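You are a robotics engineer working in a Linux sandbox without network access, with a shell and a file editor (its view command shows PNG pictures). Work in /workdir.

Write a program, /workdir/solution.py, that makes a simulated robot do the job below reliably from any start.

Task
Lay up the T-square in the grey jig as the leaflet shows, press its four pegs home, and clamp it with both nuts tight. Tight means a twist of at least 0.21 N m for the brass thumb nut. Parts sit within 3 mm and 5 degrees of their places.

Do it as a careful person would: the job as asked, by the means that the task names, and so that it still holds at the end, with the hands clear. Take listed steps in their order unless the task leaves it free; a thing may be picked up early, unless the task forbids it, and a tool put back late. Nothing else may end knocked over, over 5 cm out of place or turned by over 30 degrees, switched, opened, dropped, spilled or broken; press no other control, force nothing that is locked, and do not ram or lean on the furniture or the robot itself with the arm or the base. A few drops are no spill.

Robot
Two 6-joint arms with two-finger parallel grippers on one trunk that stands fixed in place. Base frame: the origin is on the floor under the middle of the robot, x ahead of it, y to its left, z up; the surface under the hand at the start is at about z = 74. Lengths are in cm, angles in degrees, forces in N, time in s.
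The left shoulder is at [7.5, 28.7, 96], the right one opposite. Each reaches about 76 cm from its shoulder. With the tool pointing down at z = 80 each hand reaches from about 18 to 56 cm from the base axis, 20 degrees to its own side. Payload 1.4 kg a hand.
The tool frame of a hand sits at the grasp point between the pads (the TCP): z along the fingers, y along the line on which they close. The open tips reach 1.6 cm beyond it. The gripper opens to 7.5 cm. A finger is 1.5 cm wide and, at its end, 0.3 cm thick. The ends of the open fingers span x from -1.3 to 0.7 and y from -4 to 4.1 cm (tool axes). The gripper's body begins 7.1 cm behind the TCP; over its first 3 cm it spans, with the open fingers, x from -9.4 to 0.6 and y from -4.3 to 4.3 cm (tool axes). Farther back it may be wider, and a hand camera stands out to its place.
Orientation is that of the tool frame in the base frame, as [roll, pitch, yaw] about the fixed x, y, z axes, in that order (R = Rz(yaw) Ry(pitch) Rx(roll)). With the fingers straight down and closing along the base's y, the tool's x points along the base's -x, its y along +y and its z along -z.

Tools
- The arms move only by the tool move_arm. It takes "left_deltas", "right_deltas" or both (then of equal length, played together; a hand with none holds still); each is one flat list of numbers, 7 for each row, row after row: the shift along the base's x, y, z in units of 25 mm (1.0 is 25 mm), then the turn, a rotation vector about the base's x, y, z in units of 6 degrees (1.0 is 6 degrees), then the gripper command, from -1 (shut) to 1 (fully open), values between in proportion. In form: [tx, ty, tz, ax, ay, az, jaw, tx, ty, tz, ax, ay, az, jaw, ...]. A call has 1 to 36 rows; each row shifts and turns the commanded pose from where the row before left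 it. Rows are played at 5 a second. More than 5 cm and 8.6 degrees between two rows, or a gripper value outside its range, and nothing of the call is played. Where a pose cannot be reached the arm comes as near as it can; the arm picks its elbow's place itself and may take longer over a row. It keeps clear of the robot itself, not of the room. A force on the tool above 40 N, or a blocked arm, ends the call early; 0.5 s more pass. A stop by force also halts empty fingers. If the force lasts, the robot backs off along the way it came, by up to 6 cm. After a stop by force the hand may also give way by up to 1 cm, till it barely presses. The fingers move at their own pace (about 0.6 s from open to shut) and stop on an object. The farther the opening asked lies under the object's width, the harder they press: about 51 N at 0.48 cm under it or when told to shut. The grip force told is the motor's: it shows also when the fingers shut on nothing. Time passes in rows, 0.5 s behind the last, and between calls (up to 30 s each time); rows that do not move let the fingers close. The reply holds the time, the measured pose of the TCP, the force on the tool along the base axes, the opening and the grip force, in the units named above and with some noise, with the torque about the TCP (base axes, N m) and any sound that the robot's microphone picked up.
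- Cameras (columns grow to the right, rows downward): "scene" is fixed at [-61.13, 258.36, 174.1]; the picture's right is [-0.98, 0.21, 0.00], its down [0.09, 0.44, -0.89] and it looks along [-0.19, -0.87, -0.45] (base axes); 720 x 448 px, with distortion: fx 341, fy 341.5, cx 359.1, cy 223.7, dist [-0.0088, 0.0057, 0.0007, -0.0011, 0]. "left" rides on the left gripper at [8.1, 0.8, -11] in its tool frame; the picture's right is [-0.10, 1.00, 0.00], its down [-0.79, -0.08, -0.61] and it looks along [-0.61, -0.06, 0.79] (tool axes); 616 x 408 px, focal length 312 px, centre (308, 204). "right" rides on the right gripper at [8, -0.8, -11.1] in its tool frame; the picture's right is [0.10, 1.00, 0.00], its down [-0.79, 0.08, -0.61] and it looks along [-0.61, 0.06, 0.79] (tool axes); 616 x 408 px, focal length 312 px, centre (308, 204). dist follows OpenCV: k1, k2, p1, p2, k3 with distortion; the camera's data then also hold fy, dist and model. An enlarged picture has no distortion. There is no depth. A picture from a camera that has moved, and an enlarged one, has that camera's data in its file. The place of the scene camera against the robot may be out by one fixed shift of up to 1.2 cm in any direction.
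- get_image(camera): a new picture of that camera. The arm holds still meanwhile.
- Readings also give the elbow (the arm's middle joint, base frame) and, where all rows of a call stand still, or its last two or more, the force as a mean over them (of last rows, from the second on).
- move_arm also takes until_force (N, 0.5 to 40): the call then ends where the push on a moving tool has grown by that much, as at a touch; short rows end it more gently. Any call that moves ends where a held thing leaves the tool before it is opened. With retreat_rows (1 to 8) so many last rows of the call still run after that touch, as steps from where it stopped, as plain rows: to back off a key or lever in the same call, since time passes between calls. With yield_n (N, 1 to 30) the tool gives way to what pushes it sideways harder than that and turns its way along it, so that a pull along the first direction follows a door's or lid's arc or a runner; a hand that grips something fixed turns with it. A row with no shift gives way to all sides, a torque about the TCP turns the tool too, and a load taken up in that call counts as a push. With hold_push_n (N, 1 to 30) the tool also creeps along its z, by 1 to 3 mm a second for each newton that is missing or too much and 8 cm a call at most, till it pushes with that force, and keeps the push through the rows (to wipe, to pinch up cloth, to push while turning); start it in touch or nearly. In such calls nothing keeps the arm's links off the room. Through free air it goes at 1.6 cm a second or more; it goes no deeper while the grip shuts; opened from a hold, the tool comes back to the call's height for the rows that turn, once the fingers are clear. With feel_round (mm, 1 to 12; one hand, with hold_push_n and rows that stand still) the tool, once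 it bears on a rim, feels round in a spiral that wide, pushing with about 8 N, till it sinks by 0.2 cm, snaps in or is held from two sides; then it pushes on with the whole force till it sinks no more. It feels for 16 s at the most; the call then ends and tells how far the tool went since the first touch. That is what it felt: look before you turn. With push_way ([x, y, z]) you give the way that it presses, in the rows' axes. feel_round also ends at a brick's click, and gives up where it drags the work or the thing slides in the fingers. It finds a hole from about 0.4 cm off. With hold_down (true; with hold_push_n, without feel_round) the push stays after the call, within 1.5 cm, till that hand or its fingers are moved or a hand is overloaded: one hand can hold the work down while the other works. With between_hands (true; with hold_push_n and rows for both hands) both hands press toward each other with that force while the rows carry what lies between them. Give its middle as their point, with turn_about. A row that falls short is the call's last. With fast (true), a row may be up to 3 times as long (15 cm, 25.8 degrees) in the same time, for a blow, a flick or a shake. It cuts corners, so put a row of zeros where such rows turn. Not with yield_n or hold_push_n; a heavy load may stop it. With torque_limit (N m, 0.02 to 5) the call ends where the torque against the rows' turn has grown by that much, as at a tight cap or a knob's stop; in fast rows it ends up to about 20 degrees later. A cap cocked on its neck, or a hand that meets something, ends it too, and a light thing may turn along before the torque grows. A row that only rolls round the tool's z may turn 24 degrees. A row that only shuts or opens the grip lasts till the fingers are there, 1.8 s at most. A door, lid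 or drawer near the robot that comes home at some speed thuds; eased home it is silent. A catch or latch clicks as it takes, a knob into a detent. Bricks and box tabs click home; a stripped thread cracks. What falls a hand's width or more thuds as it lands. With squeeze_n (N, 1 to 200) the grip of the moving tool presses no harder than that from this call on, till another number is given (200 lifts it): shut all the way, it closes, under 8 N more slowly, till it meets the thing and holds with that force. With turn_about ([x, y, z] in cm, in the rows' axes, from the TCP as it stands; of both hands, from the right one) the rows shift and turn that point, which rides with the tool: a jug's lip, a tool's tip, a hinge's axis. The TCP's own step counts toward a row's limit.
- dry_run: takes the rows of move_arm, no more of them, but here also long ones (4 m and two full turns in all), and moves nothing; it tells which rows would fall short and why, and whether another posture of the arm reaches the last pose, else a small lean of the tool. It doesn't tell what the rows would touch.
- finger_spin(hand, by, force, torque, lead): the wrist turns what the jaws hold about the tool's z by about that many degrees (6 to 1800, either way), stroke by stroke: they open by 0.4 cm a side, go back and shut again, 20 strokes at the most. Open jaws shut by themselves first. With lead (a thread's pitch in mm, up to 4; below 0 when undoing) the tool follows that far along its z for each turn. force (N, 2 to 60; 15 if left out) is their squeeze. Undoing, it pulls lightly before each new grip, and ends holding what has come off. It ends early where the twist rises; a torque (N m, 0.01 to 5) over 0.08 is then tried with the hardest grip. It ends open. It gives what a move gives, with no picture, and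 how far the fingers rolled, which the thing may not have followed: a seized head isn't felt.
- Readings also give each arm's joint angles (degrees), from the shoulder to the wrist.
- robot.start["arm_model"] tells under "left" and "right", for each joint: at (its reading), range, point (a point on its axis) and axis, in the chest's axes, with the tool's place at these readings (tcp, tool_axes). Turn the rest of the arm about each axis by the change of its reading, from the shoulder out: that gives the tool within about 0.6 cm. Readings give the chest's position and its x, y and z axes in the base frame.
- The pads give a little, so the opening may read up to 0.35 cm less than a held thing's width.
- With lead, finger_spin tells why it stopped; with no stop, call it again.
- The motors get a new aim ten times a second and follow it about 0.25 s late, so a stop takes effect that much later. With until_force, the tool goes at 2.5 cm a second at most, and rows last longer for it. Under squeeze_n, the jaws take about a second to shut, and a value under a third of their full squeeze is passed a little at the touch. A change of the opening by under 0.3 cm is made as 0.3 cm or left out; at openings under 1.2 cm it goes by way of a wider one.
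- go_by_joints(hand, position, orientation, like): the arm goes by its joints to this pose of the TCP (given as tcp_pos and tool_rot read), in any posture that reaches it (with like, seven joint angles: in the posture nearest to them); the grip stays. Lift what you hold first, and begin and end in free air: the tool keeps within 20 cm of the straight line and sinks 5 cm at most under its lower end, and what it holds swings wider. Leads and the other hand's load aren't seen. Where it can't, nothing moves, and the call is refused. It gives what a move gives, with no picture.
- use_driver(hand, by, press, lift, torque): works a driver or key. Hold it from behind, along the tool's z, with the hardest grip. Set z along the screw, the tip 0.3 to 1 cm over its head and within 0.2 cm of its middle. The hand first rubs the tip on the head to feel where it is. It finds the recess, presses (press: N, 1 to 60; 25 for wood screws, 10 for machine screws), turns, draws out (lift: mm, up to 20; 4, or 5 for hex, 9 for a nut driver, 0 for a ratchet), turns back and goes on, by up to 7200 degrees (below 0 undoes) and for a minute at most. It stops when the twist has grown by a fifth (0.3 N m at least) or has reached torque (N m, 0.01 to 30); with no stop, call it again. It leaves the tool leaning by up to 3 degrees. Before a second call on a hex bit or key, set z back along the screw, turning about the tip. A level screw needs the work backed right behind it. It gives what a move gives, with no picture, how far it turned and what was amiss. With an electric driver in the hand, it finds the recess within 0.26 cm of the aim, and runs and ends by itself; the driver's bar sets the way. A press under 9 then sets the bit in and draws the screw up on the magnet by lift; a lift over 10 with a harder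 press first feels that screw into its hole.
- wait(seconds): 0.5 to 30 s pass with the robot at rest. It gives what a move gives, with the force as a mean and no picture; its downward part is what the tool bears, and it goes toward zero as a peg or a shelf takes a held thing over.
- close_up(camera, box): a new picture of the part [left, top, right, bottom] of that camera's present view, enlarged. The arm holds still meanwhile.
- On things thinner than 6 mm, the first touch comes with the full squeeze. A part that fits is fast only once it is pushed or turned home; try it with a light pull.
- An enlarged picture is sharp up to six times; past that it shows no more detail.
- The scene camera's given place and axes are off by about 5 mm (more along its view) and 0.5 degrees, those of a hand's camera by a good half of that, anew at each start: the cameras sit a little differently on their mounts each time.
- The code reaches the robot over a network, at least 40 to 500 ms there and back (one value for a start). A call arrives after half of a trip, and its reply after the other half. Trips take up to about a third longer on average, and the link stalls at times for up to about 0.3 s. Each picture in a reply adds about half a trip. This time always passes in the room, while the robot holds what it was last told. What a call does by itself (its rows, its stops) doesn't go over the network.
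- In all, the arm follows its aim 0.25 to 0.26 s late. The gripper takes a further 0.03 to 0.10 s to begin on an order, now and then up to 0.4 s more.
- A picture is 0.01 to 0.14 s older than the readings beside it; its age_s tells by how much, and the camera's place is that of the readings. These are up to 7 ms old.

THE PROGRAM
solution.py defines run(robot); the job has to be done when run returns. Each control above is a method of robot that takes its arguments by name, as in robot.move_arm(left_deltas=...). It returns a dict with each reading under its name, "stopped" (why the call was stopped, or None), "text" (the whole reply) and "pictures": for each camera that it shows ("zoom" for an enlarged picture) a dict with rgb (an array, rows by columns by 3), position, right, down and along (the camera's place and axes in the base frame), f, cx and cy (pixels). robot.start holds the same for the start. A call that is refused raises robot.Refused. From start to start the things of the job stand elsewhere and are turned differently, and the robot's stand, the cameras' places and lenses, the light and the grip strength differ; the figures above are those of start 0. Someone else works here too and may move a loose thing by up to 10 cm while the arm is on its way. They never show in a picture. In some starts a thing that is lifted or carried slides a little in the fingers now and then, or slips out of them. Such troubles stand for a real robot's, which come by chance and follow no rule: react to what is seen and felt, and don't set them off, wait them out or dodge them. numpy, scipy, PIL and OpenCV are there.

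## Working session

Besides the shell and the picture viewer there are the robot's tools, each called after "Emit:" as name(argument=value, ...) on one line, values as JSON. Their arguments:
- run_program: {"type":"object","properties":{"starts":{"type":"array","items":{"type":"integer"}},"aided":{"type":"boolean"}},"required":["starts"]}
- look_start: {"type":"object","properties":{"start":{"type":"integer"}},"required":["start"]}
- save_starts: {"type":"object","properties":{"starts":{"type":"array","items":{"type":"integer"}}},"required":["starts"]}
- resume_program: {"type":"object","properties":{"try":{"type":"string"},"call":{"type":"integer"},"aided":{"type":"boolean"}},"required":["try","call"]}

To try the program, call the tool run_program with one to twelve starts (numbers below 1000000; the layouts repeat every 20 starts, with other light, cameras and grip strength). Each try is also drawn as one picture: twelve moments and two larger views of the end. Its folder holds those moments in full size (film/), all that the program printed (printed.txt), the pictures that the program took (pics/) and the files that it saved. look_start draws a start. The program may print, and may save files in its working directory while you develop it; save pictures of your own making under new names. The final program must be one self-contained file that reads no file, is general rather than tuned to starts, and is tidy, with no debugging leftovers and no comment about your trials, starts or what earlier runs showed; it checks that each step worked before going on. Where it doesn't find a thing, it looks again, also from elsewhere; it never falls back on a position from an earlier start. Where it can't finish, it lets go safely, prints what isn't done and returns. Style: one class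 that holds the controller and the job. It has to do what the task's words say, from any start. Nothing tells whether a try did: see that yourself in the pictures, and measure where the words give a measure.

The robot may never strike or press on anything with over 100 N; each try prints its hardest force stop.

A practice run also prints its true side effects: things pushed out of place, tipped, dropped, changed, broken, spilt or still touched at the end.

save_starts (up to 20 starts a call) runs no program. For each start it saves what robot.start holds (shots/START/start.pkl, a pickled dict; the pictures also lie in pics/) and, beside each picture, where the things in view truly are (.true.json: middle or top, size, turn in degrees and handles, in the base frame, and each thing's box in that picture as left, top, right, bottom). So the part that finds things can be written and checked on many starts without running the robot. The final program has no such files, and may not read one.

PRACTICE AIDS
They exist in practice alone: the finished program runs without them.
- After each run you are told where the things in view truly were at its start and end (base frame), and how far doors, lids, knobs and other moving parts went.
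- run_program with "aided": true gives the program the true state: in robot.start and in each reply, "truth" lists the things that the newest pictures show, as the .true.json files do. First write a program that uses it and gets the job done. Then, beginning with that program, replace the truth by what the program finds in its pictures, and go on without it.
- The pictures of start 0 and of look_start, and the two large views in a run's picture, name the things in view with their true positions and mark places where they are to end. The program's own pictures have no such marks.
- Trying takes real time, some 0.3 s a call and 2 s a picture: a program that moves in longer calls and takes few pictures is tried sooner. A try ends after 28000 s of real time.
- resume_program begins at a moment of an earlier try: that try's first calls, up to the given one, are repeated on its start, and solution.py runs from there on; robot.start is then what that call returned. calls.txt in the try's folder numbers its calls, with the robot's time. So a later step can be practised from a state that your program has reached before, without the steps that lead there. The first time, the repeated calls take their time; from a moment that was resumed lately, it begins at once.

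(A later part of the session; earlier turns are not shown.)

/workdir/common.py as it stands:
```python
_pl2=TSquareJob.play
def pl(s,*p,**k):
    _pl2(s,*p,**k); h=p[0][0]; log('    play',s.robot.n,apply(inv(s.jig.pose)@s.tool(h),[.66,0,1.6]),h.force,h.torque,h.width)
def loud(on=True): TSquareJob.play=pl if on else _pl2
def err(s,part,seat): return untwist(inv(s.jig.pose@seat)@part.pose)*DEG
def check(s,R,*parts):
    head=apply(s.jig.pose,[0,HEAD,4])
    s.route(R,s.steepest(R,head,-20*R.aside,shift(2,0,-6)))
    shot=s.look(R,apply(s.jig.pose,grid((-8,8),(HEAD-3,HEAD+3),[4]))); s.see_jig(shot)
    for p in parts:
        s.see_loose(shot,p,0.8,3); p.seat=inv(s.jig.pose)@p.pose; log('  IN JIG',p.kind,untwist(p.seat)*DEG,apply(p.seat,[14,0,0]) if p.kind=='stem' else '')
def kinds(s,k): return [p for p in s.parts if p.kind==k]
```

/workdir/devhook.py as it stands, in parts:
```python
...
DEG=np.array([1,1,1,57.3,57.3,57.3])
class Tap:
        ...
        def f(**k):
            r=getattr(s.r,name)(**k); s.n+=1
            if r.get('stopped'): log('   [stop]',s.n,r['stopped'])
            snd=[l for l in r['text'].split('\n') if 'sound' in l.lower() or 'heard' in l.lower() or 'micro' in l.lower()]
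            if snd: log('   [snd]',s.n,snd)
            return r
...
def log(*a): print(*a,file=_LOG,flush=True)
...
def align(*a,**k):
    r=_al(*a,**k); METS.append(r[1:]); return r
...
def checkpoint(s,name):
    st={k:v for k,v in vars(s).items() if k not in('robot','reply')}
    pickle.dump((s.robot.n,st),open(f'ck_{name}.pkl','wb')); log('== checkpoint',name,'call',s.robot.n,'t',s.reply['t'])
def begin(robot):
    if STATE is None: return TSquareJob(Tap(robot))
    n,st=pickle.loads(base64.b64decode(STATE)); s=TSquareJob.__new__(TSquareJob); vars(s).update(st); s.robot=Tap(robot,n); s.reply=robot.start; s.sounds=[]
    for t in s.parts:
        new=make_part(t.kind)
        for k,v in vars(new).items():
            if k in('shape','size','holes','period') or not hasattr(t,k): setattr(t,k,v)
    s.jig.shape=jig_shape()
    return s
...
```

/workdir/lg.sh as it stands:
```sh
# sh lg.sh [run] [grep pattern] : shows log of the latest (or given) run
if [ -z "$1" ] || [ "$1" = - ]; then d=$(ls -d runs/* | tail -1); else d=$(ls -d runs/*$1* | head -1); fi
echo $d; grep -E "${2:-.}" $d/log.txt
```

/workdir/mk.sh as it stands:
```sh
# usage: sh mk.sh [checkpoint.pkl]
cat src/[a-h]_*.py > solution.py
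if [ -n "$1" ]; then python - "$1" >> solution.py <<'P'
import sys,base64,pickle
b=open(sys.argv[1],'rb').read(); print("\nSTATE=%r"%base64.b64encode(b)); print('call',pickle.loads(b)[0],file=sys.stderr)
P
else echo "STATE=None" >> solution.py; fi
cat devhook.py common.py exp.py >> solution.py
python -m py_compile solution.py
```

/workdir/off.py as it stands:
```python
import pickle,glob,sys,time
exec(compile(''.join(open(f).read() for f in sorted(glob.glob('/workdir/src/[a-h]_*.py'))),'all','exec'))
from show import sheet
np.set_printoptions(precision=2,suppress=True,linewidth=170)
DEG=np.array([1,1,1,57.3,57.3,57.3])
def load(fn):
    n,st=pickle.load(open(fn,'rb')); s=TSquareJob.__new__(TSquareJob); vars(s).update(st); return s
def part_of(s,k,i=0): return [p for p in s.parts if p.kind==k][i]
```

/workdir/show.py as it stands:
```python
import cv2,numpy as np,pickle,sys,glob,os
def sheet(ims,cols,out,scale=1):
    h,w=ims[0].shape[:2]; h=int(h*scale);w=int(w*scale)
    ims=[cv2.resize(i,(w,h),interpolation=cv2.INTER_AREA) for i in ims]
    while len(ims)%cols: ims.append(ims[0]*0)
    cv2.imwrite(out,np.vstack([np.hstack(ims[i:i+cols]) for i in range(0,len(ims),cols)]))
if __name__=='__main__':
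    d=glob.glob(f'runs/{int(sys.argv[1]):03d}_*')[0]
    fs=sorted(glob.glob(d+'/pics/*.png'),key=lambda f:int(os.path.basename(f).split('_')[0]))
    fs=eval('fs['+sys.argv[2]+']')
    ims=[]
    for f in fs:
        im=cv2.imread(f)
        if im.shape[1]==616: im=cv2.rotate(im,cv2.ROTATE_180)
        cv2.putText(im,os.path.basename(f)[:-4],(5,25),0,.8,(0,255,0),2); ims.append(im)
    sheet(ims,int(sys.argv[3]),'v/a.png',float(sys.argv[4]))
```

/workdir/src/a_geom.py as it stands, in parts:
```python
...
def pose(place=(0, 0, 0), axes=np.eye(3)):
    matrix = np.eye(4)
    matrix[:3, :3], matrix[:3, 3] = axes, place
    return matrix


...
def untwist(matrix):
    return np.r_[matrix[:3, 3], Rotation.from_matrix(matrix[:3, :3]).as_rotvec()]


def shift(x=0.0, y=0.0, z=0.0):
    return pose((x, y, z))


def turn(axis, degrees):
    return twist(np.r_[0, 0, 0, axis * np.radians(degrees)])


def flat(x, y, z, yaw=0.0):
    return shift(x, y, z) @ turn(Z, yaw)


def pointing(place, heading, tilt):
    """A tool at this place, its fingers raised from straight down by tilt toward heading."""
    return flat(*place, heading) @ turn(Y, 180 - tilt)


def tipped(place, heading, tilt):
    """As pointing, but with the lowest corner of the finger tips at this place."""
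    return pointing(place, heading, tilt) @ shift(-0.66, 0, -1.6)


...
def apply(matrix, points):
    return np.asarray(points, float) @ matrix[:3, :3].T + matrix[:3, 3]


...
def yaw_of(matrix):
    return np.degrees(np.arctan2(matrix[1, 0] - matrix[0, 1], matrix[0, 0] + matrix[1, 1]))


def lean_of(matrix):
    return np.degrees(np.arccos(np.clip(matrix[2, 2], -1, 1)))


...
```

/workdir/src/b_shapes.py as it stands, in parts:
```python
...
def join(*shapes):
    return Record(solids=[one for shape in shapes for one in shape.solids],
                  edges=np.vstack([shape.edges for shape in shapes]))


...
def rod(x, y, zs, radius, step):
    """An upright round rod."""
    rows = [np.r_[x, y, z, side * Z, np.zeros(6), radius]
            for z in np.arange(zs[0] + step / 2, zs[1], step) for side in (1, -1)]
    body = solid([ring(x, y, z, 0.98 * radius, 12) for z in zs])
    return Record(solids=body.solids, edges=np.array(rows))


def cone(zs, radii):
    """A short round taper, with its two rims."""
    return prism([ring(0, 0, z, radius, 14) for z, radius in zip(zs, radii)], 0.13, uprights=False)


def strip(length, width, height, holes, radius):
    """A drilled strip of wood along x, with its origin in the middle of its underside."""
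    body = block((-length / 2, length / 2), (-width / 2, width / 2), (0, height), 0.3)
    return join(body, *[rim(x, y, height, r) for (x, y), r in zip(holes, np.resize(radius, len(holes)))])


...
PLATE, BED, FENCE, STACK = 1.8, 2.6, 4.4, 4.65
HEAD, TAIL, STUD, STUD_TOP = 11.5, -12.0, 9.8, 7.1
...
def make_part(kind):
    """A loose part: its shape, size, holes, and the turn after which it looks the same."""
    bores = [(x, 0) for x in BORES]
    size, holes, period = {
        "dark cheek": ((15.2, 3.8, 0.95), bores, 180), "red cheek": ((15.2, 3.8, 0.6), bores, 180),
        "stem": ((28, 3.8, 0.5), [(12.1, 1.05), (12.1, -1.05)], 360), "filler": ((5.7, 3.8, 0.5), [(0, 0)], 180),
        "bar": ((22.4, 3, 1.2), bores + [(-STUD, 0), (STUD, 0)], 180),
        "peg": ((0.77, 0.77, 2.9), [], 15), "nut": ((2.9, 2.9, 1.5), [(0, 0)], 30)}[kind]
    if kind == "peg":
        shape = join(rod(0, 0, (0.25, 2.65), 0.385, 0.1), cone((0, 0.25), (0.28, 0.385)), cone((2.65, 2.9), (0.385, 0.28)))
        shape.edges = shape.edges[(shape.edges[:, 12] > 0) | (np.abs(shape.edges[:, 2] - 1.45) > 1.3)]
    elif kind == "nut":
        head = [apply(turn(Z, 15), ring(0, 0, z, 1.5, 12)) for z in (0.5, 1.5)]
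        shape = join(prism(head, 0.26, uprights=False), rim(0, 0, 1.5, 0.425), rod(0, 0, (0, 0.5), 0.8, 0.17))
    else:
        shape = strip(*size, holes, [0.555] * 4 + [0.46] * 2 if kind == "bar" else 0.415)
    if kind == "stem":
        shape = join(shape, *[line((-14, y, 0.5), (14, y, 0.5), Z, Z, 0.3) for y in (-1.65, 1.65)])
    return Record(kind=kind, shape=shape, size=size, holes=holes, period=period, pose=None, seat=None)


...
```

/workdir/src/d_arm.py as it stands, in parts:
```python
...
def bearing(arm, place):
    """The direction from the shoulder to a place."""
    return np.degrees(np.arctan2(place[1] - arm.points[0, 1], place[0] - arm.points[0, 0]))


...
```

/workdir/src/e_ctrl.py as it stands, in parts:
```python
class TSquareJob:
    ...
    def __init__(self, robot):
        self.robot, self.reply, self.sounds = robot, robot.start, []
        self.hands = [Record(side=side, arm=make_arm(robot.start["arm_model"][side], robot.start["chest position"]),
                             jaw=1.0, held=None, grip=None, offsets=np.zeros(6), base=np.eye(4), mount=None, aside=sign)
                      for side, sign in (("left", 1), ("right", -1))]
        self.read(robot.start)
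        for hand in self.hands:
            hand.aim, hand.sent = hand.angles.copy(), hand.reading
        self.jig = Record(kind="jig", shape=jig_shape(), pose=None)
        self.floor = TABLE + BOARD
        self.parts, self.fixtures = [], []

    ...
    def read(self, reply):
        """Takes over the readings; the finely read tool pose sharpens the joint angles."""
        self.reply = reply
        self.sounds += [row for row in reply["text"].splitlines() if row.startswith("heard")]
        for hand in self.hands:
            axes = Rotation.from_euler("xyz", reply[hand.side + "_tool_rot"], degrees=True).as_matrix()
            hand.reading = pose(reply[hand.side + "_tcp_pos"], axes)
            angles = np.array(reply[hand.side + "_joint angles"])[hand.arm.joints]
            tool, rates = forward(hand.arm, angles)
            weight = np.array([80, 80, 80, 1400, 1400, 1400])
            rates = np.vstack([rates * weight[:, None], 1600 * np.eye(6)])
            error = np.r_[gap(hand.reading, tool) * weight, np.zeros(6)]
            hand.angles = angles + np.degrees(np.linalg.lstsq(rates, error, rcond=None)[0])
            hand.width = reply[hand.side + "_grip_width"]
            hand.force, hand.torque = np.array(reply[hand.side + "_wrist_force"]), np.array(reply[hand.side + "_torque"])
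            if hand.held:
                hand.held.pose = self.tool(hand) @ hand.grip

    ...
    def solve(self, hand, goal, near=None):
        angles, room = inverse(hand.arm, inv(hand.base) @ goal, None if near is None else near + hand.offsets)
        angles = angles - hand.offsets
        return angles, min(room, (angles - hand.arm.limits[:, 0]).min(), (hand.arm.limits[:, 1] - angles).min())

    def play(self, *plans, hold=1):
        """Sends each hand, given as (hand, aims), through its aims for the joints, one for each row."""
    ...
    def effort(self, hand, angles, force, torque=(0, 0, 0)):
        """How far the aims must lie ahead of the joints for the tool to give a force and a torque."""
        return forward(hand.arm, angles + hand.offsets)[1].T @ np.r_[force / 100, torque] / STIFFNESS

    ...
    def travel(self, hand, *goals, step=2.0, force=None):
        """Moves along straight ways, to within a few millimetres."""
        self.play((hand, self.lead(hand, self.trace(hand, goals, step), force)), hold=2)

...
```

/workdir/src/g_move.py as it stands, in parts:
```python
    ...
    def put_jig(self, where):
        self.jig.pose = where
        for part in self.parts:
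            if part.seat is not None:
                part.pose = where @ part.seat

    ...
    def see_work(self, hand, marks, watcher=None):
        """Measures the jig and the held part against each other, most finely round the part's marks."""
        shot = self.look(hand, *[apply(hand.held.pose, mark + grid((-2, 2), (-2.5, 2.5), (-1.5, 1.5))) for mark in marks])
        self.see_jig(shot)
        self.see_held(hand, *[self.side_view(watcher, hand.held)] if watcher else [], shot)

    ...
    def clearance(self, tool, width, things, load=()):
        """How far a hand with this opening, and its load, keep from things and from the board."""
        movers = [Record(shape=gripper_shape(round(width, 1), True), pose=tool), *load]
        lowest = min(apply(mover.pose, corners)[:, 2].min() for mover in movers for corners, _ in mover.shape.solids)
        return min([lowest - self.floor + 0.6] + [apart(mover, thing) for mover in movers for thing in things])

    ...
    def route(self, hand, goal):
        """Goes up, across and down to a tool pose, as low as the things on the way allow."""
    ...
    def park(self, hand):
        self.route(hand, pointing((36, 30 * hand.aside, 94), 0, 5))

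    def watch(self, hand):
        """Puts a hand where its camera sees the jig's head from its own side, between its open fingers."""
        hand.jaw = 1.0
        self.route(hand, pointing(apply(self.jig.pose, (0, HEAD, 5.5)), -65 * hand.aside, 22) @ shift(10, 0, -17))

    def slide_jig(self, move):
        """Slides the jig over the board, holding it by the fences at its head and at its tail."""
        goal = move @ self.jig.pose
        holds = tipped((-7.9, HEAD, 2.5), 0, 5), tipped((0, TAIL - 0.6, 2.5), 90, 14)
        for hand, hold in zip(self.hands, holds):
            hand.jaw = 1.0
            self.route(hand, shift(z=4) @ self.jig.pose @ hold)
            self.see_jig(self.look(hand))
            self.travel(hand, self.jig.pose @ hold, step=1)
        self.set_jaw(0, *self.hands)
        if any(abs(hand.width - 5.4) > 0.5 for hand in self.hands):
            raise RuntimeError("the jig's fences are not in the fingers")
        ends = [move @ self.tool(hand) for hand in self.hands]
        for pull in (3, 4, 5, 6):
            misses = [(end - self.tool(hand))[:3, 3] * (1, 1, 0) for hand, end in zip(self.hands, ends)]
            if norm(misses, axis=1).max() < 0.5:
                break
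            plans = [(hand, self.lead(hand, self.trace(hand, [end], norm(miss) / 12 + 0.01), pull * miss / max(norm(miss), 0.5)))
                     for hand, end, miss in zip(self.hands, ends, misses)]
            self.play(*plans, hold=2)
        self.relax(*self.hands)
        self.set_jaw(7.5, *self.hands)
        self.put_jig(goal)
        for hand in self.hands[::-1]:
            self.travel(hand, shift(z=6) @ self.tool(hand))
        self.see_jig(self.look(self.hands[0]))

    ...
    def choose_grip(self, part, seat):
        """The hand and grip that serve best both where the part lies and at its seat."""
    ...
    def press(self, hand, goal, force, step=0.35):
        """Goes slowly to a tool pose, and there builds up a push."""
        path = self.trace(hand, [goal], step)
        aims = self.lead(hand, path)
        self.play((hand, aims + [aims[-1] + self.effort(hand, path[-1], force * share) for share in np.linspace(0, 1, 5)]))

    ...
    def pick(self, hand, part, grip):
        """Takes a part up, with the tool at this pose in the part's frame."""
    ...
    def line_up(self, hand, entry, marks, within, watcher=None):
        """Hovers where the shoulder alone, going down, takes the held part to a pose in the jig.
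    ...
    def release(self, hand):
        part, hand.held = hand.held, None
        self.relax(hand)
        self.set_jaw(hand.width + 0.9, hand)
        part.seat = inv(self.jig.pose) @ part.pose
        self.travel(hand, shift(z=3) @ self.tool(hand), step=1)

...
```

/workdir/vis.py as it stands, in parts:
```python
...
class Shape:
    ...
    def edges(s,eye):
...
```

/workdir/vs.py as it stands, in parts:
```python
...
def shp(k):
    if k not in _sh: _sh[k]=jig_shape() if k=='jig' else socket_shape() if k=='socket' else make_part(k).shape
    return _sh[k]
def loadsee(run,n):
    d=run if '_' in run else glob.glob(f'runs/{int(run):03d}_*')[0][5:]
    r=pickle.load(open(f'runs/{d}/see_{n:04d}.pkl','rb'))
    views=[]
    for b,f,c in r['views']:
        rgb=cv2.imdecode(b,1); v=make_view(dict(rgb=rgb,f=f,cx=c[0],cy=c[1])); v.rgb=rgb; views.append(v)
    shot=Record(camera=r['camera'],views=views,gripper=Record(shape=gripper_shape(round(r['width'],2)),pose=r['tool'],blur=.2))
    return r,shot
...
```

```bash
cd /workdir; python - <<'P'
s=open('src/e_ctrl.py').read()
s=s.replace("""        self.sounds += [row for row in reply["text"].splitlines() if row.startswith("heard")]\n""","""        self.heard += str(reply.get("heard", ""))\n""")
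s=s.replace("self.robot, self.reply, self.sounds = robot, robot.start, []","self.robot, self.reply, self.heard = robot, robot.start, \"\"")
open('src/e_ctrl.py','w').write(s)
s=open('devhook.py').read()
s=s.replace("s.sounds=[]","s.heard=''")
open('devhook.py','w').write(s)
P
cat > t14.py <<'P'
from vs import *
def peg(r,rt,tp):
    shape = join(rod(0, 0, (tp, 2.9-tp), r, 0.1), cone((0, tp), (rt, r)), cone((2.9-tp, 2.9), (r, rt)))
    shape.edges = shape.edges[(shape.edges[:, 12] > 0) | (np.abs(shape.edges[:, 2] - 1.45) > 1.3)]
    return shape
for run,n in (('032',409),('033',462),('033',536),('033',611),('031',390),('033',412),('033',415),('033',465),('033',468),('033',539),('033',542)):
    r,shot=loadsee(run,n); f=r['fits'][-1]
    scene=[Record(kind=k,shape=shp(k),pose=p) for k,p in f['scene']]; p=scene[f['things'][0]]; p.pose=f['move']@p.pose
    out=[]
    for R_ in (.385,.39,.395,.4,.405):
        p.shape=peg(R_,.28,.25)
        m,met,_=align([shot],[p],scene+[shot.gripper],p.pose,(2,2,2,.3,.3,.1),(2,1.5,1.5,1,1,1,1,1))
        e=(m@p.pose)[:3,3]; out.append(f'{(e[2]-(p.pose[2,3] if len(r["fits"])>1 else 74.9)):.2f}/{met:.2f}')
    print(run,n,*out)
P
python t14.py; python vs.py 033 412:1,415:1,462:1,439:1 2 1.3
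```

```text
032 409 0.41/0.75 0.31/0.75 0.20/0.75 0.10/0.76 -0.01/0.75
033 462 0.45/0.74 0.34/0.74 0.23/0.74 0.12/0.73 0.00/0.72
033 536 0.43/0.73 0.32/0.73 0.19/0.74 0.06/0.73 -0.06/0.74
033 611 0.37/0.72 0.25/0.72 0.13/0.71 0.02/0.70 -0.11/0.70
031 390 0.27/0.82 0.20/0.82 0.12/0.81 0.04/0.80 -0.03/0.81
033 412 0.67/0.62 0.51/0.63 0.36/0.64 0.29/0.64 0.17/0.64
033 415 0.27/0.75 0.18/0.75 0.08/0.77 -0.01/0.77 -0.09/0.76
033 465 0.69/0.64 0.54/0.64 0.45/0.65 0.31/0.66 0.19/0.65
033 468 0.32/0.74 0.22/0.77 0.13/0.76 0.05/0.76 -0.06/0.77
033 539 0.76/0.64 0.65/0.64 0.52/0.64 0.36/0.65 0.20/0.66
033 542 0.45/0.74 0.34/0.74 0.22/0.75 0.17/0.74 0.02/0.76
```

View /workdir/v/a.png

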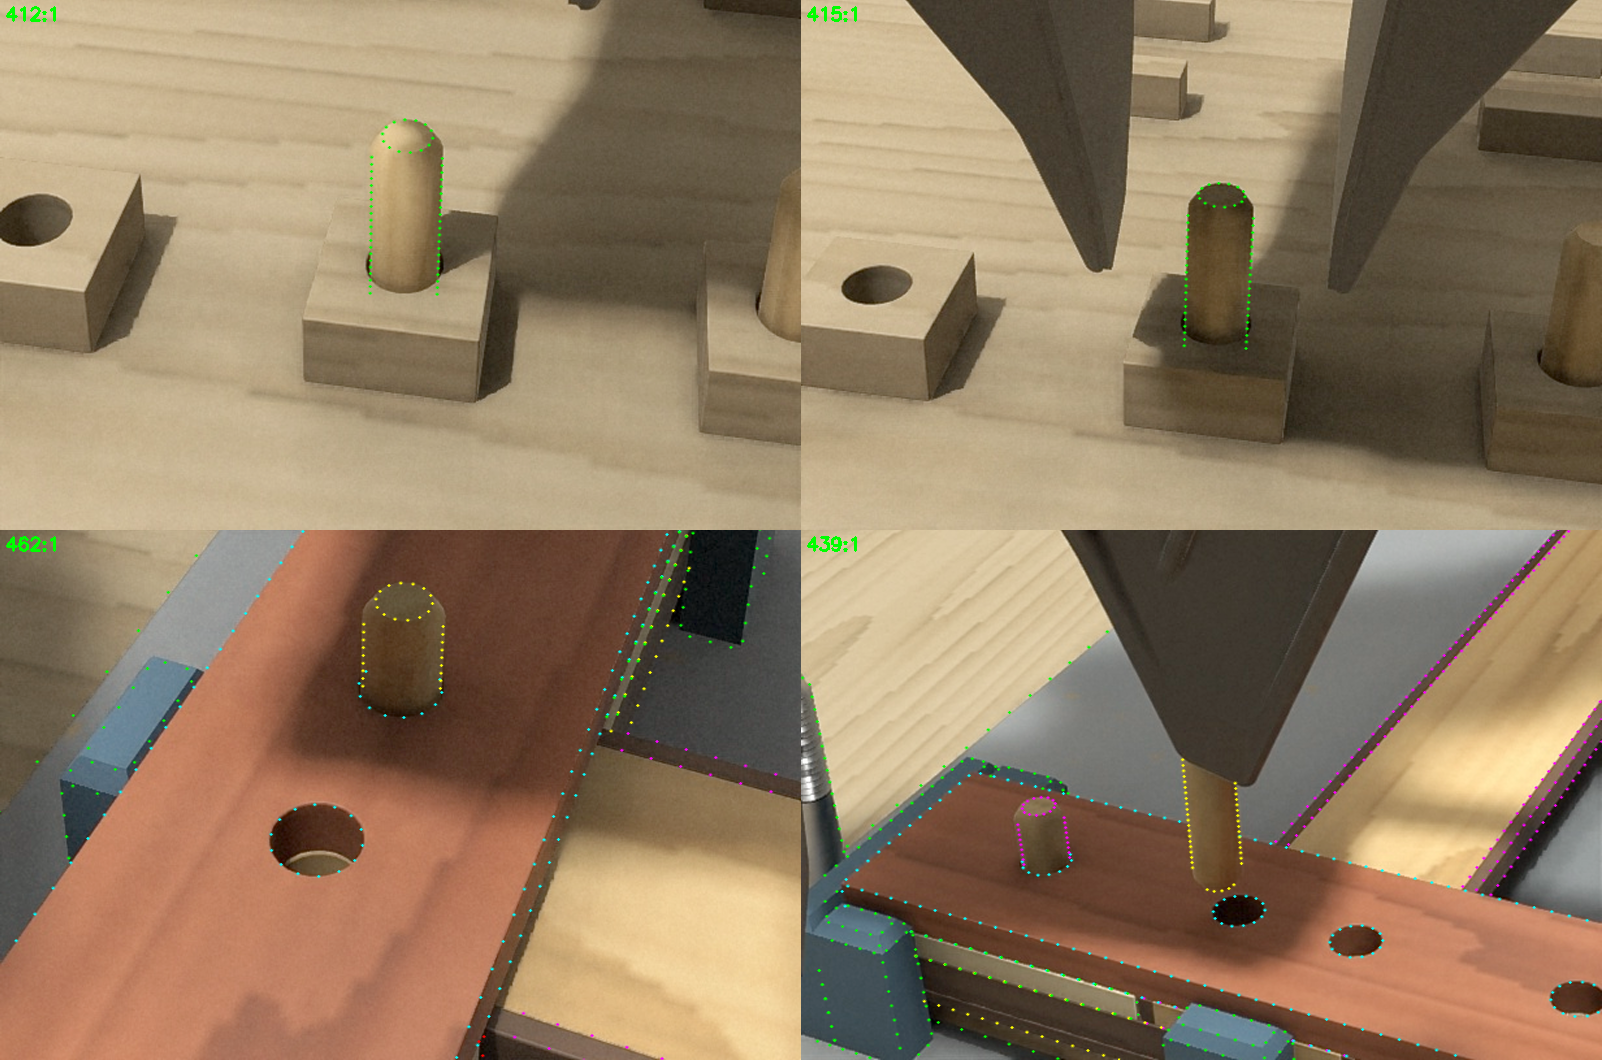

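```bash
cd /workdir; sed -i 's/rod(0, 0, (0.25, 2.65), 0.385, 0.1), cone((0, 0.25), (0.28, 0.385)), cone((2.65, 2.9), (0.385, 0.28))/rod(0, 0, (0.25, 2.65), 0.403, 0.1), cone((0, 0.25), (0.28, 0.4)), cone((2.65, 2.9), (0.4, 0.28))/; s/"peg": ((0.77, 0.77, 2.9)/"peg": ((0.8, 0.8, 2.9)/' src/b_shapes.py
cat > exp.py <<'P'
def run(robot):
    s=begin(robot); L,R=s.hands
    s.park(R)
    p=kinds(s,'bar')[0]; seat=shift(0,HEAD,STACK)
    merit,hand,grip,t1,t2=s.choose_grip(p,seat); log(merit,hand.side,grip[:3,3],180-lean_of(grip),yaw_of(t1),yaw_of(t2))
    p.pose=p.pose@t1; seat=seat@t2
    s.pick(hand,p,grip); log('grip',hand.width,untwist(hand.grip@grip)*DEG)
    M=np.array([(-STUD,0,0),(STUD,0,0)])
    way=s.line_up(hand,shift(z=STUD_TOP-.05-STACK)@seat,M,0.06); log('grip',hand.width,untwist(hand.grip@grip)*DEG)
    checkpoint(s,f'bar_up')
    loud()
    s.dip(hand,way,0.8)
    s.see_work(hand,M); log('seat err',err(s,p,seat))
    s.press(hand,s.jig.pose@seat@inv(hand.grip),-3*Z,0.25)
    s.see_work(hand,M); log('seat err',err(s,p,seat))
    s.release(hand); loud(False)
    check(s,hand,p)
    checkpoint(s,f'bar_in')
P
sh mk.sh runs/033_start7/ck_peg_in-4.75.pkl
```

```text
call 611
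```

Emit:
resume_program(try="033_start7", call=611)

```text
start 7: the program ran to its end; ended at 1046 s after 48 calls; force stops 0; side effects: ts jig was pushed out of place; picture: runs/034_start7/film.png
truly, at the start (base frame, cm): dark head cheek middle [54.5, 24.0, 76.3], turned -90.0 degrees; long stem middle [70.9, -6.5, 76.0], turned -90.0 degrees; red head cheek middle [54.5, 32.0, 76.1], turned -90.0 degrees; clamping bar middle [57.5, 16.2, 76.4], turned -90.0 degrees; filler block middle [67.5, -29.0, 76.0], turned -90.0 degrees; filler block middle [67.5, -37.0, 76.0], turned -90.0 degrees; brass thumb nut middle [49.5, -29.0, 75.6], turned -90.0 degrees; brass thumb nut middle [49.5, -37.0, 75.6], turned -90.0 degrees; birch peg middle [58.0, -27.5, 76.3], turned -90.0 degrees; birch peg middle [58.0, -32.0, 76.3], turned -90.0 degrees; birch peg middle [58.0, -36.5, 76.3], turned -90.0 degrees; birch peg middle [58.0, -41.0, 76.3], turned -90.0 degrees; squaring jig middle [54.3, -6.5, 78.4], turned -90.0 degrees; square board middle [58.5, -5.0, 74.9], turned -90.0 degrees
truly, at the end (base frame, cm): dark head cheek middle [48.1, 4.9, 78.0], turned -94.0 degrees; long stem middle [47.2, -7.2, 78.7], turned -94.0 degrees; red head cheek middle [48.1, 4.9, 79.2], turned -94.0 degrees; clamping bar middle [48.1, 5.0, 80.2], turned -94.0 degrees; filler block middle [52.8, 4.5, 78.7], turned -94.0 degrees; filler block middle [43.3, 5.2, 78.7], turned -94.0 degrees; brass thumb nut middle [49.5, -29.0, 75.6], turned -90.0 degrees; brass thumb nut middle [49.5, -37.0, 75.6], turned -90.0 degrees; birch peg middle [52.8, 4.5, 79.2], turned -60.0 degrees; birch peg middle [49.1, 4.8, 79.2], turned -85.0 degrees; birch peg middle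 [47.0, 5.0, 79.2], turned -84.0 degrees; birch peg middle [43.3, 5.2, 79.2], turned -9.0 degrees; squaring jig middle [47.2, -6.6, 78.4], turned -94.0 degrees; square board middle [58.5, -5.0, 74.9], turned -90.0 degrees; square leaflet middle [85.9, -0.2, 87.3], turned -90.0 degrees
```

```bash
cd /workdir; sh lg.sh
```

```text
runs/034_start7
0.508499585904635 left [-2.87  0.    1.98] 18.0 180.0 0.0
   see [615] l bar 0.83/2 [ 0.34  0.13  0.    0.03 -0.13 -0.14]
   see [618] l bar 0.70/6 [0.06 0.18 0.1  0.13 0.07 0.17]
   see [627] l bar 0.84/2 [ 0.07 -0.02  0.09  0.03  0.02  0.14]
  pick calls 612-627 23s
grip 2.9 [ 0.07 -0.02  0.02  0.03  0.38  0.14]
   see [631] l jig 0.88/2 [ 0.08 -0.06 -0.27 -0.94 -0.1   0.28]
   see [631] l bar 0.90/2 [-0.01  0.02 -0.02 -0.01 -0.08 -0.05]
   see [640] l jig 0.88/2 [ 0.01  0.01 -0.01  0.06  0.29  0.19]
   see [640] l bar 0.91/2 [ 0.   -0.   -0.01  0.02  0.03 -0.03]
   see [645] l jig 0.88/2 [ 0.02 -0.02 -0.05  0.   -0.18 -0.1 ]
   see [645] l bar 0.90/2 [ 0.    0.   -0.    0.01  0.01 -0.01]
  line_up calls 627-645 22s 0.9266184449381945
grip 2.9 [ 0.06 -0.   -0.01  0.05  0.35  0.06]
== checkpoint bar_up call 645 t 1028.9
    play 646 [-3.05 11.59  6.38] [-0.2  0.  -0.1] [ 0.01 -0.03 -0.04] 2.9
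   see [649] l jig 0.86/2 [-0.04 -0.02 -0.03  0.06 -0.04 -0.09]
   see [649] l bar 0.91/2 [ 0.   -0.   -0.    0.02 -0.   -0.01]
seat err [-0.1   0.11  1.46  0.31  0.79  0.13]
    play 650 [-2.97 11.59  4.89] [ 1.1 -0.5 10.1] [-0.05  0.15  0.  ] 2.9
   see [653] l jig 0.80/2 [-0.01  0.   -0.05  0.14 -0.04 -0.06]
   see [653] l bar 0.88/2 [ 0.    0.    0.    0.   -0.57 -0.03]
seat err [-0.03  0.09  0.02  0.08 -0.11  0.12]
    play 654 [-2.91 11.51  4.96] [-2.2  1.1  4.7] [-0.02  0.12  0.01] 2.9
    play 655 [-2.91 11.52  4.99] [-1.2  0.4  0.8] [-0.02 -0.06  0.01] 3.8
    play 656 [-2.77 11.44  7.73] [-0.6  0.3 -0.9] [-0.02 -0.03 -0.01] 3.8
   see [659] l jig 0.85/2 [ 0.06  0.18  0.1  -0.31  0.21  0.27]
   see [659] l bar 0.87/2 [ 0.01 -0.01  0.01  0.26  0.06 -0.08]
  IN JIG bar [-0.02 11.59  4.68  0.34 -0.05  0.04] 
== checkpoint bar_in call 659 t 1045.2
```

```bash
cd /workdir; cat > t15.py <<'P'
from off import *
s=load('runs/034_start7/ck_bar_in.pkl'); L,R=s.hands
part_of(s,'bar').seat=shift(0,HEAD,STACK); s.put_jig(s.jig.pose)
print(s.jig.pose[:3,3],yaw_of(s.jig.pose), L.arm.limits.T)
nut=part_of(s,'nut')
for nm,where in [('near',s.jig.pose@shift(-STUD,HEAD,6.3)),('far',s.jig.pose@shift(STUD,HEAD,6.3))]+[('lie',p.pose) for p in s.parts if p.kind=='nut']:
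  for h in s.hands:
    print(nm,h.side,where[:3,3],'bearing',bearing(h.arm,where[:3,3]).round())
    for tilt in (0,10,20,25,30,35,40):
        row=''
        for yaw in range(-180,180,10):
            tool=flat(*where[:3,3],yaw)@tipped((-.4,0,.45),0,tilt)
            a,room=s.solve(h,tool)
            cl=s.clearance(tool,4.2,[t for t in s.scene() if t.kind!='nut'])
            row+='.' if room<3 else 'c' if cl<0.1 else str(min(9,int(a[2]/10)))
        if row.strip('.'): print(f'  {tilt:2d}',row[:18],row[18:])
P
python t15.py
```

```text
[47.87 -7.93 74.93] -6.518700650555528 [[-148.  -88.   18.  -88.    2. -118.]
 [ 173.  118.  175.   88.  178.  118.]]
near left [39.47  4.59 81.29] bearing -37.0
   0 ...998887777766667 777888899.........
  10 ....88888888888888 88888888..........
  20 ....88899999999999 99999888..........
  25 ....88899999999999 99999887..........
  30 .....8899999999999 9999988...........
  35 .....8899999999999 9999987...........
  40 .....7899999999999 9999987...........
near right [39.47  4.59 81.29] bearing 46.0
   0 ...........6665544 322.....234455666.
  10 ............555555 55555555555555555.
  20 ............556667 7777777777766655..
  25 ............456677 8888888888776654..
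  30 .............55678 899999999887665...
  35 .............45678 999999999987764...
  40 ..............5788 999999999998764...
far left [58.94  2.37 81.19] bearing -28.0
  30 ............234444 3.................
  35 ...........3455655 542...............
  40 ..........35666776 654...............
far right [58.94  2.37 81.19] bearing 31.0
  35 .................. .344432...........
  40 .................2 45555543..........
lie left [ 48.9  -30.75  74.9 ] bearing -55.0
lie right [ 48.9  -30.75  74.9 ] bearing -1.0
   0 ......998888777766 666777788899......
  10 .......88888888888 888888888888......
  20 .......88889999999 999999998888......
  25 ........8899999999 99999999888.......
  30 ........7899999999 99999999887.......
  35 ........7899999999 99999999887.......
  40 ........7cccc99999 9999999987........
lie left [ 48.6 -38.7  74.9] bearing -58.0
lie right [ 48.6 -38.7  74.9] bearing -12.0
   0 .....9888877766666 66677778889.......
  10 ......888888888888 88888888888.......
  20 ......788899999999 9999998888........
  25 ......778899999999 9999999887........
  30 .......78899999999 9999999887........
  35 .......78899999999 9999999877........
  40 .......78899999999 999999987.........
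```

```bash
cd /workdir; cat > exp.py <<'P'
def nutpose(s,hand,p):
    e=untwist(inv(s.jig.pose@shift(np.sign(apply(inv(s.jig.pose),p.pose[:3,3])[0])*STUD,HEAD,5.85))@p.pose)*DEG
    log('   nut',e)
def spin(s,hand,axis,angle,force,sink=0):
    t0=s.tool(hand); n=int(np.ceil(abs(angle)/6))
    goals=[shift(z=-sink*k/n)@axis@turn(Z,angle*k/n)@inv(axis)@t0 for k in range(1,n+1)]
    s.travel(hand,*goals,force=force)
def run(robot):
    s=begin(robot); L,R=s.hands
    kinds(s,'bar')[0].seat=shift(0,HEAD,STACK); s.put_jig(s.jig.pose)
    s.watch(L); hand=R
    p=max(kinds(s,'nut'),key=lambda p:p.pose[1,3])
    grip=tipped((-.45,0,.45),0,18)
    p.pose=p.pose@turn(Z,-30*round(yaw_of(p.pose)/30))
    seat=flat(-STUD,HEAD,5.85,85)
    s.pick(hand,p,grip); log('grip',hand.width,untwist(hand.grip@grip)*DEG)
    O=np.array([(0,0,0.)])
    way=s.line_up(hand,shift(z=STUD_TOP-.05-5.85)@seat,O,0.05,L); log('grip',hand.width,untwist(hand.grip@grip)*DEG)
    checkpoint(s,f'nut_up')
    loud()
    s.dip(hand,way,0.5)
    s.see_work(hand,O,L); nutpose(s,hand,p)
    s.play((hand,[hand.angles+s.effort(hand,hand.angles,-4*Z)]),hold=3)
    s.see_work(hand,O,L); nutpose(s,hand,p)
    checkpoint(s,f'nut_on')
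    axis=s.jig.pose@seat
    for k in range(3):
        spin(s,hand,axis,-30,-3*Z)
        s.see_work(hand,O,L); nutpose(s,hand,p)
    checkpoint(s,f'nut_turned')
P
sh mk.sh runs/034_start7/ck_bar_in.pkl
```

```text
call 659
```

Emit:
resume_program(try="034_start7", call=659)

```text
start 7: the program crashed; ended at 1083 s after 21 calls; force stops 0; side effects: ts jig was pushed out of place; ts nut0 is still touched; picture: runs/035_start7/film.png
truly, at the start (base frame, cm): dark head cheek middle [54.5, 24.0, 76.3], turned -90.0 degrees; long stem middle [70.9, -6.5, 76.0], turned -90.0 degrees; red head cheek middle [54.5, 32.0, 76.1], turned -90.0 degrees; clamping bar middle [57.5, 16.2, 76.4], turned -90.0 degrees; filler block middle [67.5, -29.0, 76.0], turned -90.0 degrees; filler block middle [67.5, -37.0, 76.0], turned -90.0 degrees; brass thumb nut middle [49.5, -29.0, 75.6], turned -90.0 degrees; brass thumb nut middle [49.5, -37.0, 75.6], turned -90.0 degrees; birch peg middle [58.0, -27.5, 76.3], turned -90.0 degrees; birch peg middle [58.0, -32.0, 76.3], turned -90.0 degrees; birch peg middle [58.0, -36.5, 76.3], turned -90.0 degrees; birch peg middle [58.0, -41.0, 76.3], turned -90.0 degrees; squaring jig middle [54.3, -6.5, 78.4], turned -90.0 degrees; square board middle [58.5, -5.0, 74.9], turned -90.0 degrees
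truly, at the end (base frame, cm): dark head cheek middle [48.1, 4.9, 78.0], turned -94.0 degrees; long stem middle [47.2, -7.2, 78.7], turned -94.0 degrees; red head cheek middle [48.1, 4.9, 79.2], turned -94.0 degrees; clamping bar middle [48.1, 5.0, 80.2], turned -94.0 degrees; filler block middle [52.8, 4.5, 78.7], turned -94.0 degrees; filler block middle [43.3, 5.2, 78.7], turned -94.0 degrees; brass thumb nut middle [38.6, 5.6, 83.8], turned -24.0 degrees; birch peg middle [52.8, 4.5, 79.2], turned -60.0 degrees; birch peg middle [49.1, 4.8, 79.2], turned -85.0 degrees; birch peg middle [47.0, 5.0, 79.2], turned -84.0 degrees; birch peg middle [43.3, 5.2, 79.2], turned -9.0 degrees; squaring jig middle [47.2, -6.6, 78.4], turned -94.0 degrees; square board middle [58.5, -5.0, 74.9], turned -90.0 degrees
Traceback (most recent call last):
  File "solution.py", line 1260, in run
    way=s.line_up(hand,shift(z=STUD_TOP-.05-5.85)@seat,O,0.05,L); log('grip',hand.width,untwist(hand.grip@grip)*DEG)
  File "solution.py", line 1227, in g
    n,t=s.robot.n,s.reply['t']; r=f(s,*a,**k); log(f'  {name} calls {n}-{s.robot.n} {s.reply["t"]-t:.0f}s',*([r] if isinstance(r,(float,bool,np.bool_)) else [])); return r
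                                  ~^^^^^^^^^^
  File "solution.py", line 1135, in line_up
    self.route(hand, shift(z=0.9) @ self.tool(hand, want))
    ~~~~~~~~~~^^^^^^^^^^^^^^^^^^^^^^^^^^^^^^^^^^^^^^^^^^^^
  File "solution.py", line 999, in route
    self.play((hand, aims), hold=2)
    ~~~~~~~~~^^^^^^^^^^^^^^^^^^^^^^
  File "solution.py", line 693, in play
    self.recover([hand for hand, _ in plans])
    ~~~~~~~~~~~~^^^^^^^^^^^^^^^^^^^^^^^^^^^^^
  File "solution.py", line 704, in recover
    raise RuntimeError(f"a move ended early: {reason}")
RuntimeError: a move ended early: a row fell short
```

```bash
cd /workdir; sh lg.sh
```

```text
runs/035_start7
   see [663] r nut 0.78/2 [-0.04 -0.1   0.08 -0.18  0.02  7.35]
   see [666] r nut 0.86/2 [-0.06  0.02 -0.02 -0.08  0.04  3.96]
   see [678] r nut 0.79/2 [-0.08 -0.01  0.   -0.03  0.3   0.01]
  pick calls 660-678 28s
grip 2.81 [-0.13 -0.02 -0.1  -0.03 -0.72  0.01]
```

```bash
cd /workdir; tail -4 runs/035_start7/calls.txt | cut -c1-1500; python vs.py 035 663:1,666:1,678:0 2 1.2
```

```text
677 1076.9 s move_arm
678 1077.1 s get_image
679 1081.9 s move_arm
680 1082.9 s go_by_joints
```

View /workdir/v/a.png

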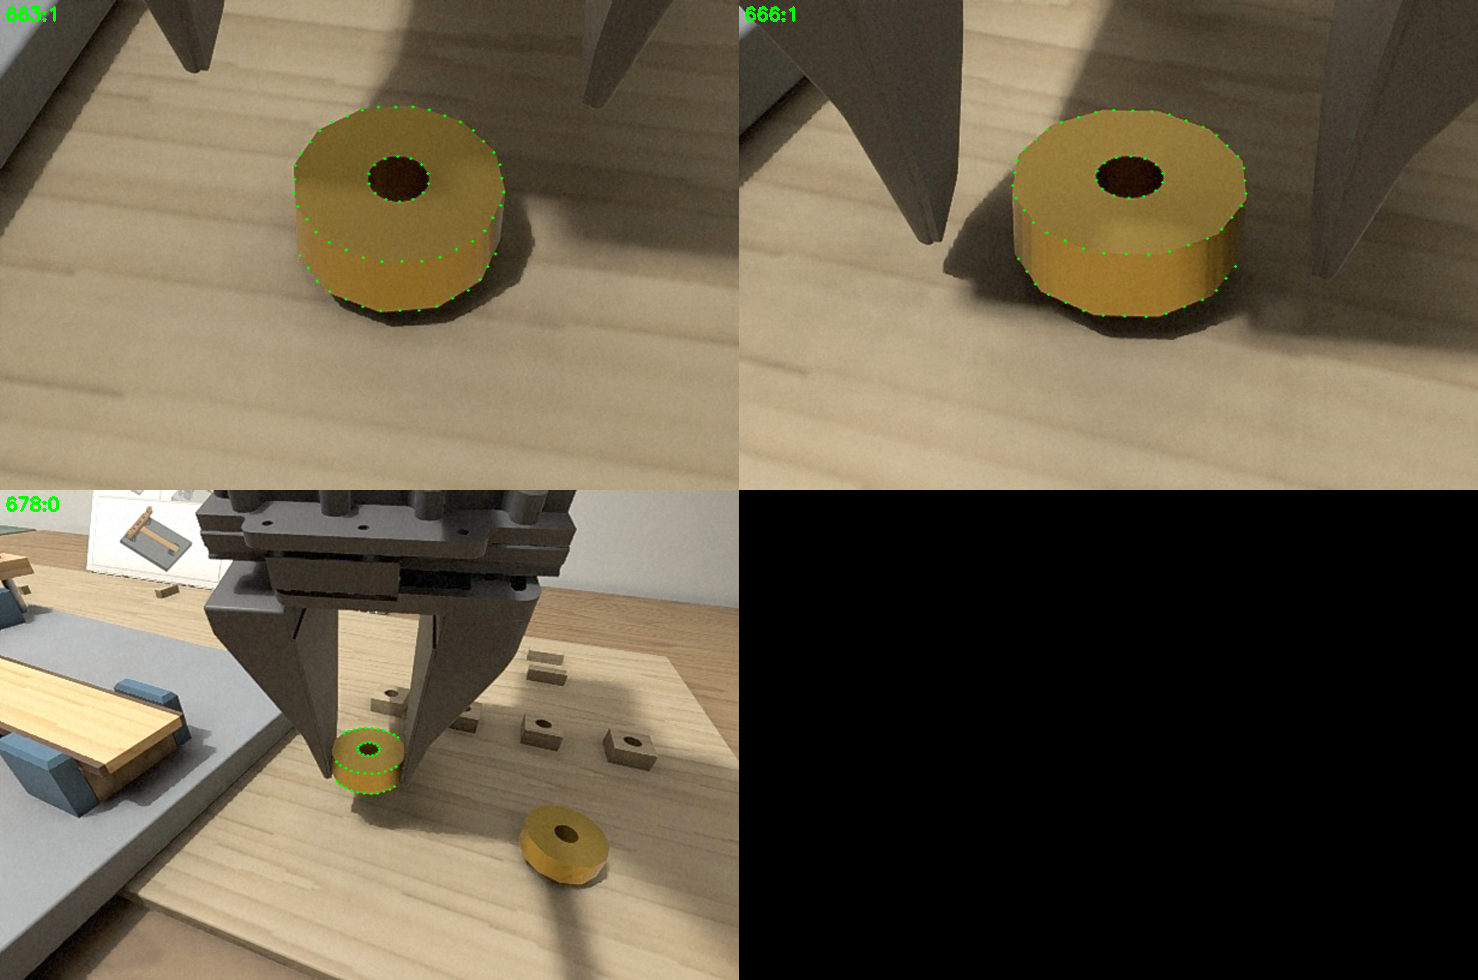

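```bash
cd /workdir; python - <<'P'
s=open('devhook.py').read()
s=s.replace("            snd=[","            for key in r:\n                if 'reach' in key: log('   [reach]',s.n,key,r[key])\n            snd=[")
open('devhook.py','w').write(s)
P
ls runs/035_start7/film; python - <<'P'
import cv2
im=cv2.imread('/workdir/runs/035_start7/film.png'); print(im.shape)
h=im.shape[0]; cv2.imwrite('/workdir/v/a.png',im[int(h*.55):])
P
```

```text
00_979s.png
01_979s.png
02_979s.png
03_1033s.png
04_1033s.png
05_1033s.png
06_1033s.png
07_1033s.png
08_1033s.png
09_1083s.png
10_1083s.png
11_1083s.png
(1000, 1280, 3)
```

View /workdir/v/a.png

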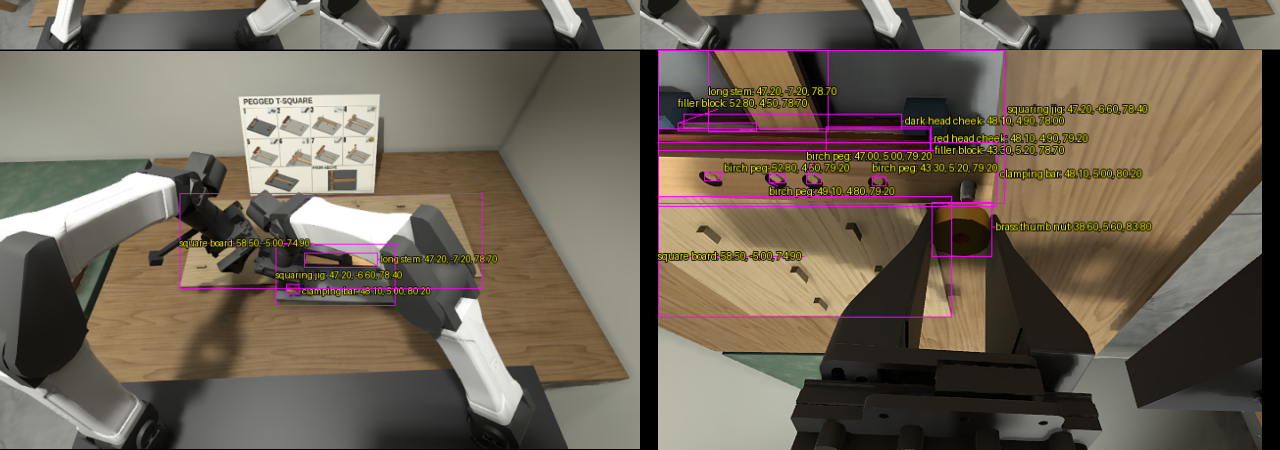

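```bash
cd /workdir; python - <<'P'
s=open('src/g_move.py').read()
old=s[s.index("    def watch(self"):s.index("    def slide_jig(")]
new='''    def watch(self, hand, place):
        """Puts a hand where its camera sees a place in the jig from its own side, out of the other's way."""
        hand.jaw = 1.0
        self.route(hand, pointing(apply(self.jig.pose, place), -65 * hand.aside, 36) @ shift(5, 0, -24))

'''
open('src/g_move.py','w').write(s.replace(old,new))
P
sed -i 's/s.watch(L); hand=R/s.watch(L,(-STUD,HEAD,6)); hand=R/' exp.py
cat > t15.py <<'P'
from off import *
s=load('runs/034_start7/ck_bar_in.pkl'); L,R=s.hands
for x in (-STUD,0,STUD):
    t=pointing(apply(s.jig.pose, (x,HEAD,6)), -65, 36) @ shift(5, 0, -24); print(t[:3,3],s.solve(L,t))
P
python t15.py; sh mk.sh runs/034_start7/ck_bar_in.pkl
```

```text
[31.8  21.04 97.47] (array([  5.42, -14.5 , 122.5 ,  55.27,  57.06, -56.66]), np.float64(32.73051724947254))
[41.53 19.93 97.42] (array([  5.05,   7.07, 102.32,  54.07,  56.92, -57.06]), np.float64(33.92749773711463))
[51.27 18.82 97.37] (array([  4.85,  29.56,  72.43,  61.59,  56.85, -57.28]), np.float64(26.4107682493414))call 659
```

Emit:
resume_program(try="034_start7", call=659)

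```text
start 7: the program crashed; ended at 1140 s after 66 calls; force stops 0; side effects: ts jig was pushed out of place; ts nut0 is still touched; picture: runs/036_start7/film.png
truly, at the start (base frame, cm): dark head cheek middle [54.5, 24.0, 76.3], turned -90.0 degrees; long stem middle [70.9, -6.5, 76.0], turned -90.0 degrees; red head cheek middle [54.5, 32.0, 76.1], turned -90.0 degrees; clamping bar middle [57.5, 16.2, 76.4], turned -90.0 degrees; filler block middle [67.5, -29.0, 76.0], turned -90.0 degrees; filler block middle [67.5, -37.0, 76.0], turned -90.0 degrees; brass thumb nut middle [49.5, -29.0, 75.6], turned -90.0 degrees; brass thumb nut middle [49.5, -37.0, 75.6], turned -90.0 degrees; birch peg middle [58.0, -27.5, 76.3], turned -90.0 degrees; birch peg middle [58.0, -32.0, 76.3], turned -90.0 degrees; birch peg middle [58.0, -36.5, 76.3], turned -90.0 degrees; birch peg middle [58.0, -41.0, 76.3], turned -90.0 degrees; squaring jig middle [54.3, -6.5, 78.4], turned -90.0 degrees; square board middle [58.5, -5.0, 74.9], turned -90.0 degrees
truly, at the end (base frame, cm): dark head cheek middle [48.1, 4.9, 78.0], turned -94.0 degrees; long stem middle [47.2, -7.2, 78.7], turned -94.0 degrees; red head cheek middle [48.1, 4.9, 79.2], turned -94.0 degrees; clamping bar middle [48.1, 5.0, 80.2], turned -94.0 degrees; filler block middle [52.8, 4.5, 78.7], turned -94.0 degrees; filler block middle [43.3, 5.2, 78.7], turned -94.0 degrees; brass thumb nut middle [38.3, 5.7, 82.2], turned -92.0 degrees; brass thumb nut middle [49.5, -37.0, 75.6], turned -90.0 degrees; birch peg middle [47.0, 5.0, 79.2], turned -84.0 degrees; birch peg middle [43.3, 5.2, 79.2], turned -9.0 degrees; squaring jig middle [47.2, -6.6, 78.4], turned -94.0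 degrees; square board middle [58.5, -5.0, 74.9], turned -90.0 degrees
Traceback (most recent call last):
  File "solution.py", line 1273, in run
    s.see_work(hand,O,L); nutpose(s,hand,p)
    ~~~~~~~~~~^^^^^^^^^^
  File "solution.py", line 964, in see_work
    self.see_held(hand, *[self.side_view(watcher, hand.held)] if watcher else [], shot)
    ~~~~~~~~~~~~~^^^^^^^^^^^^^^^^^^^^^^^^^^^^^^^^^^^^^^^^^^^^^^^^^^^^^^^^^^^^^^^^^^^^^^
  File "solution.py", line 956, in see_held
    raise RuntimeError(f"the {part.kind} is not as it was in the fingers")
RuntimeError: the nut is not as it was in the fingers
```

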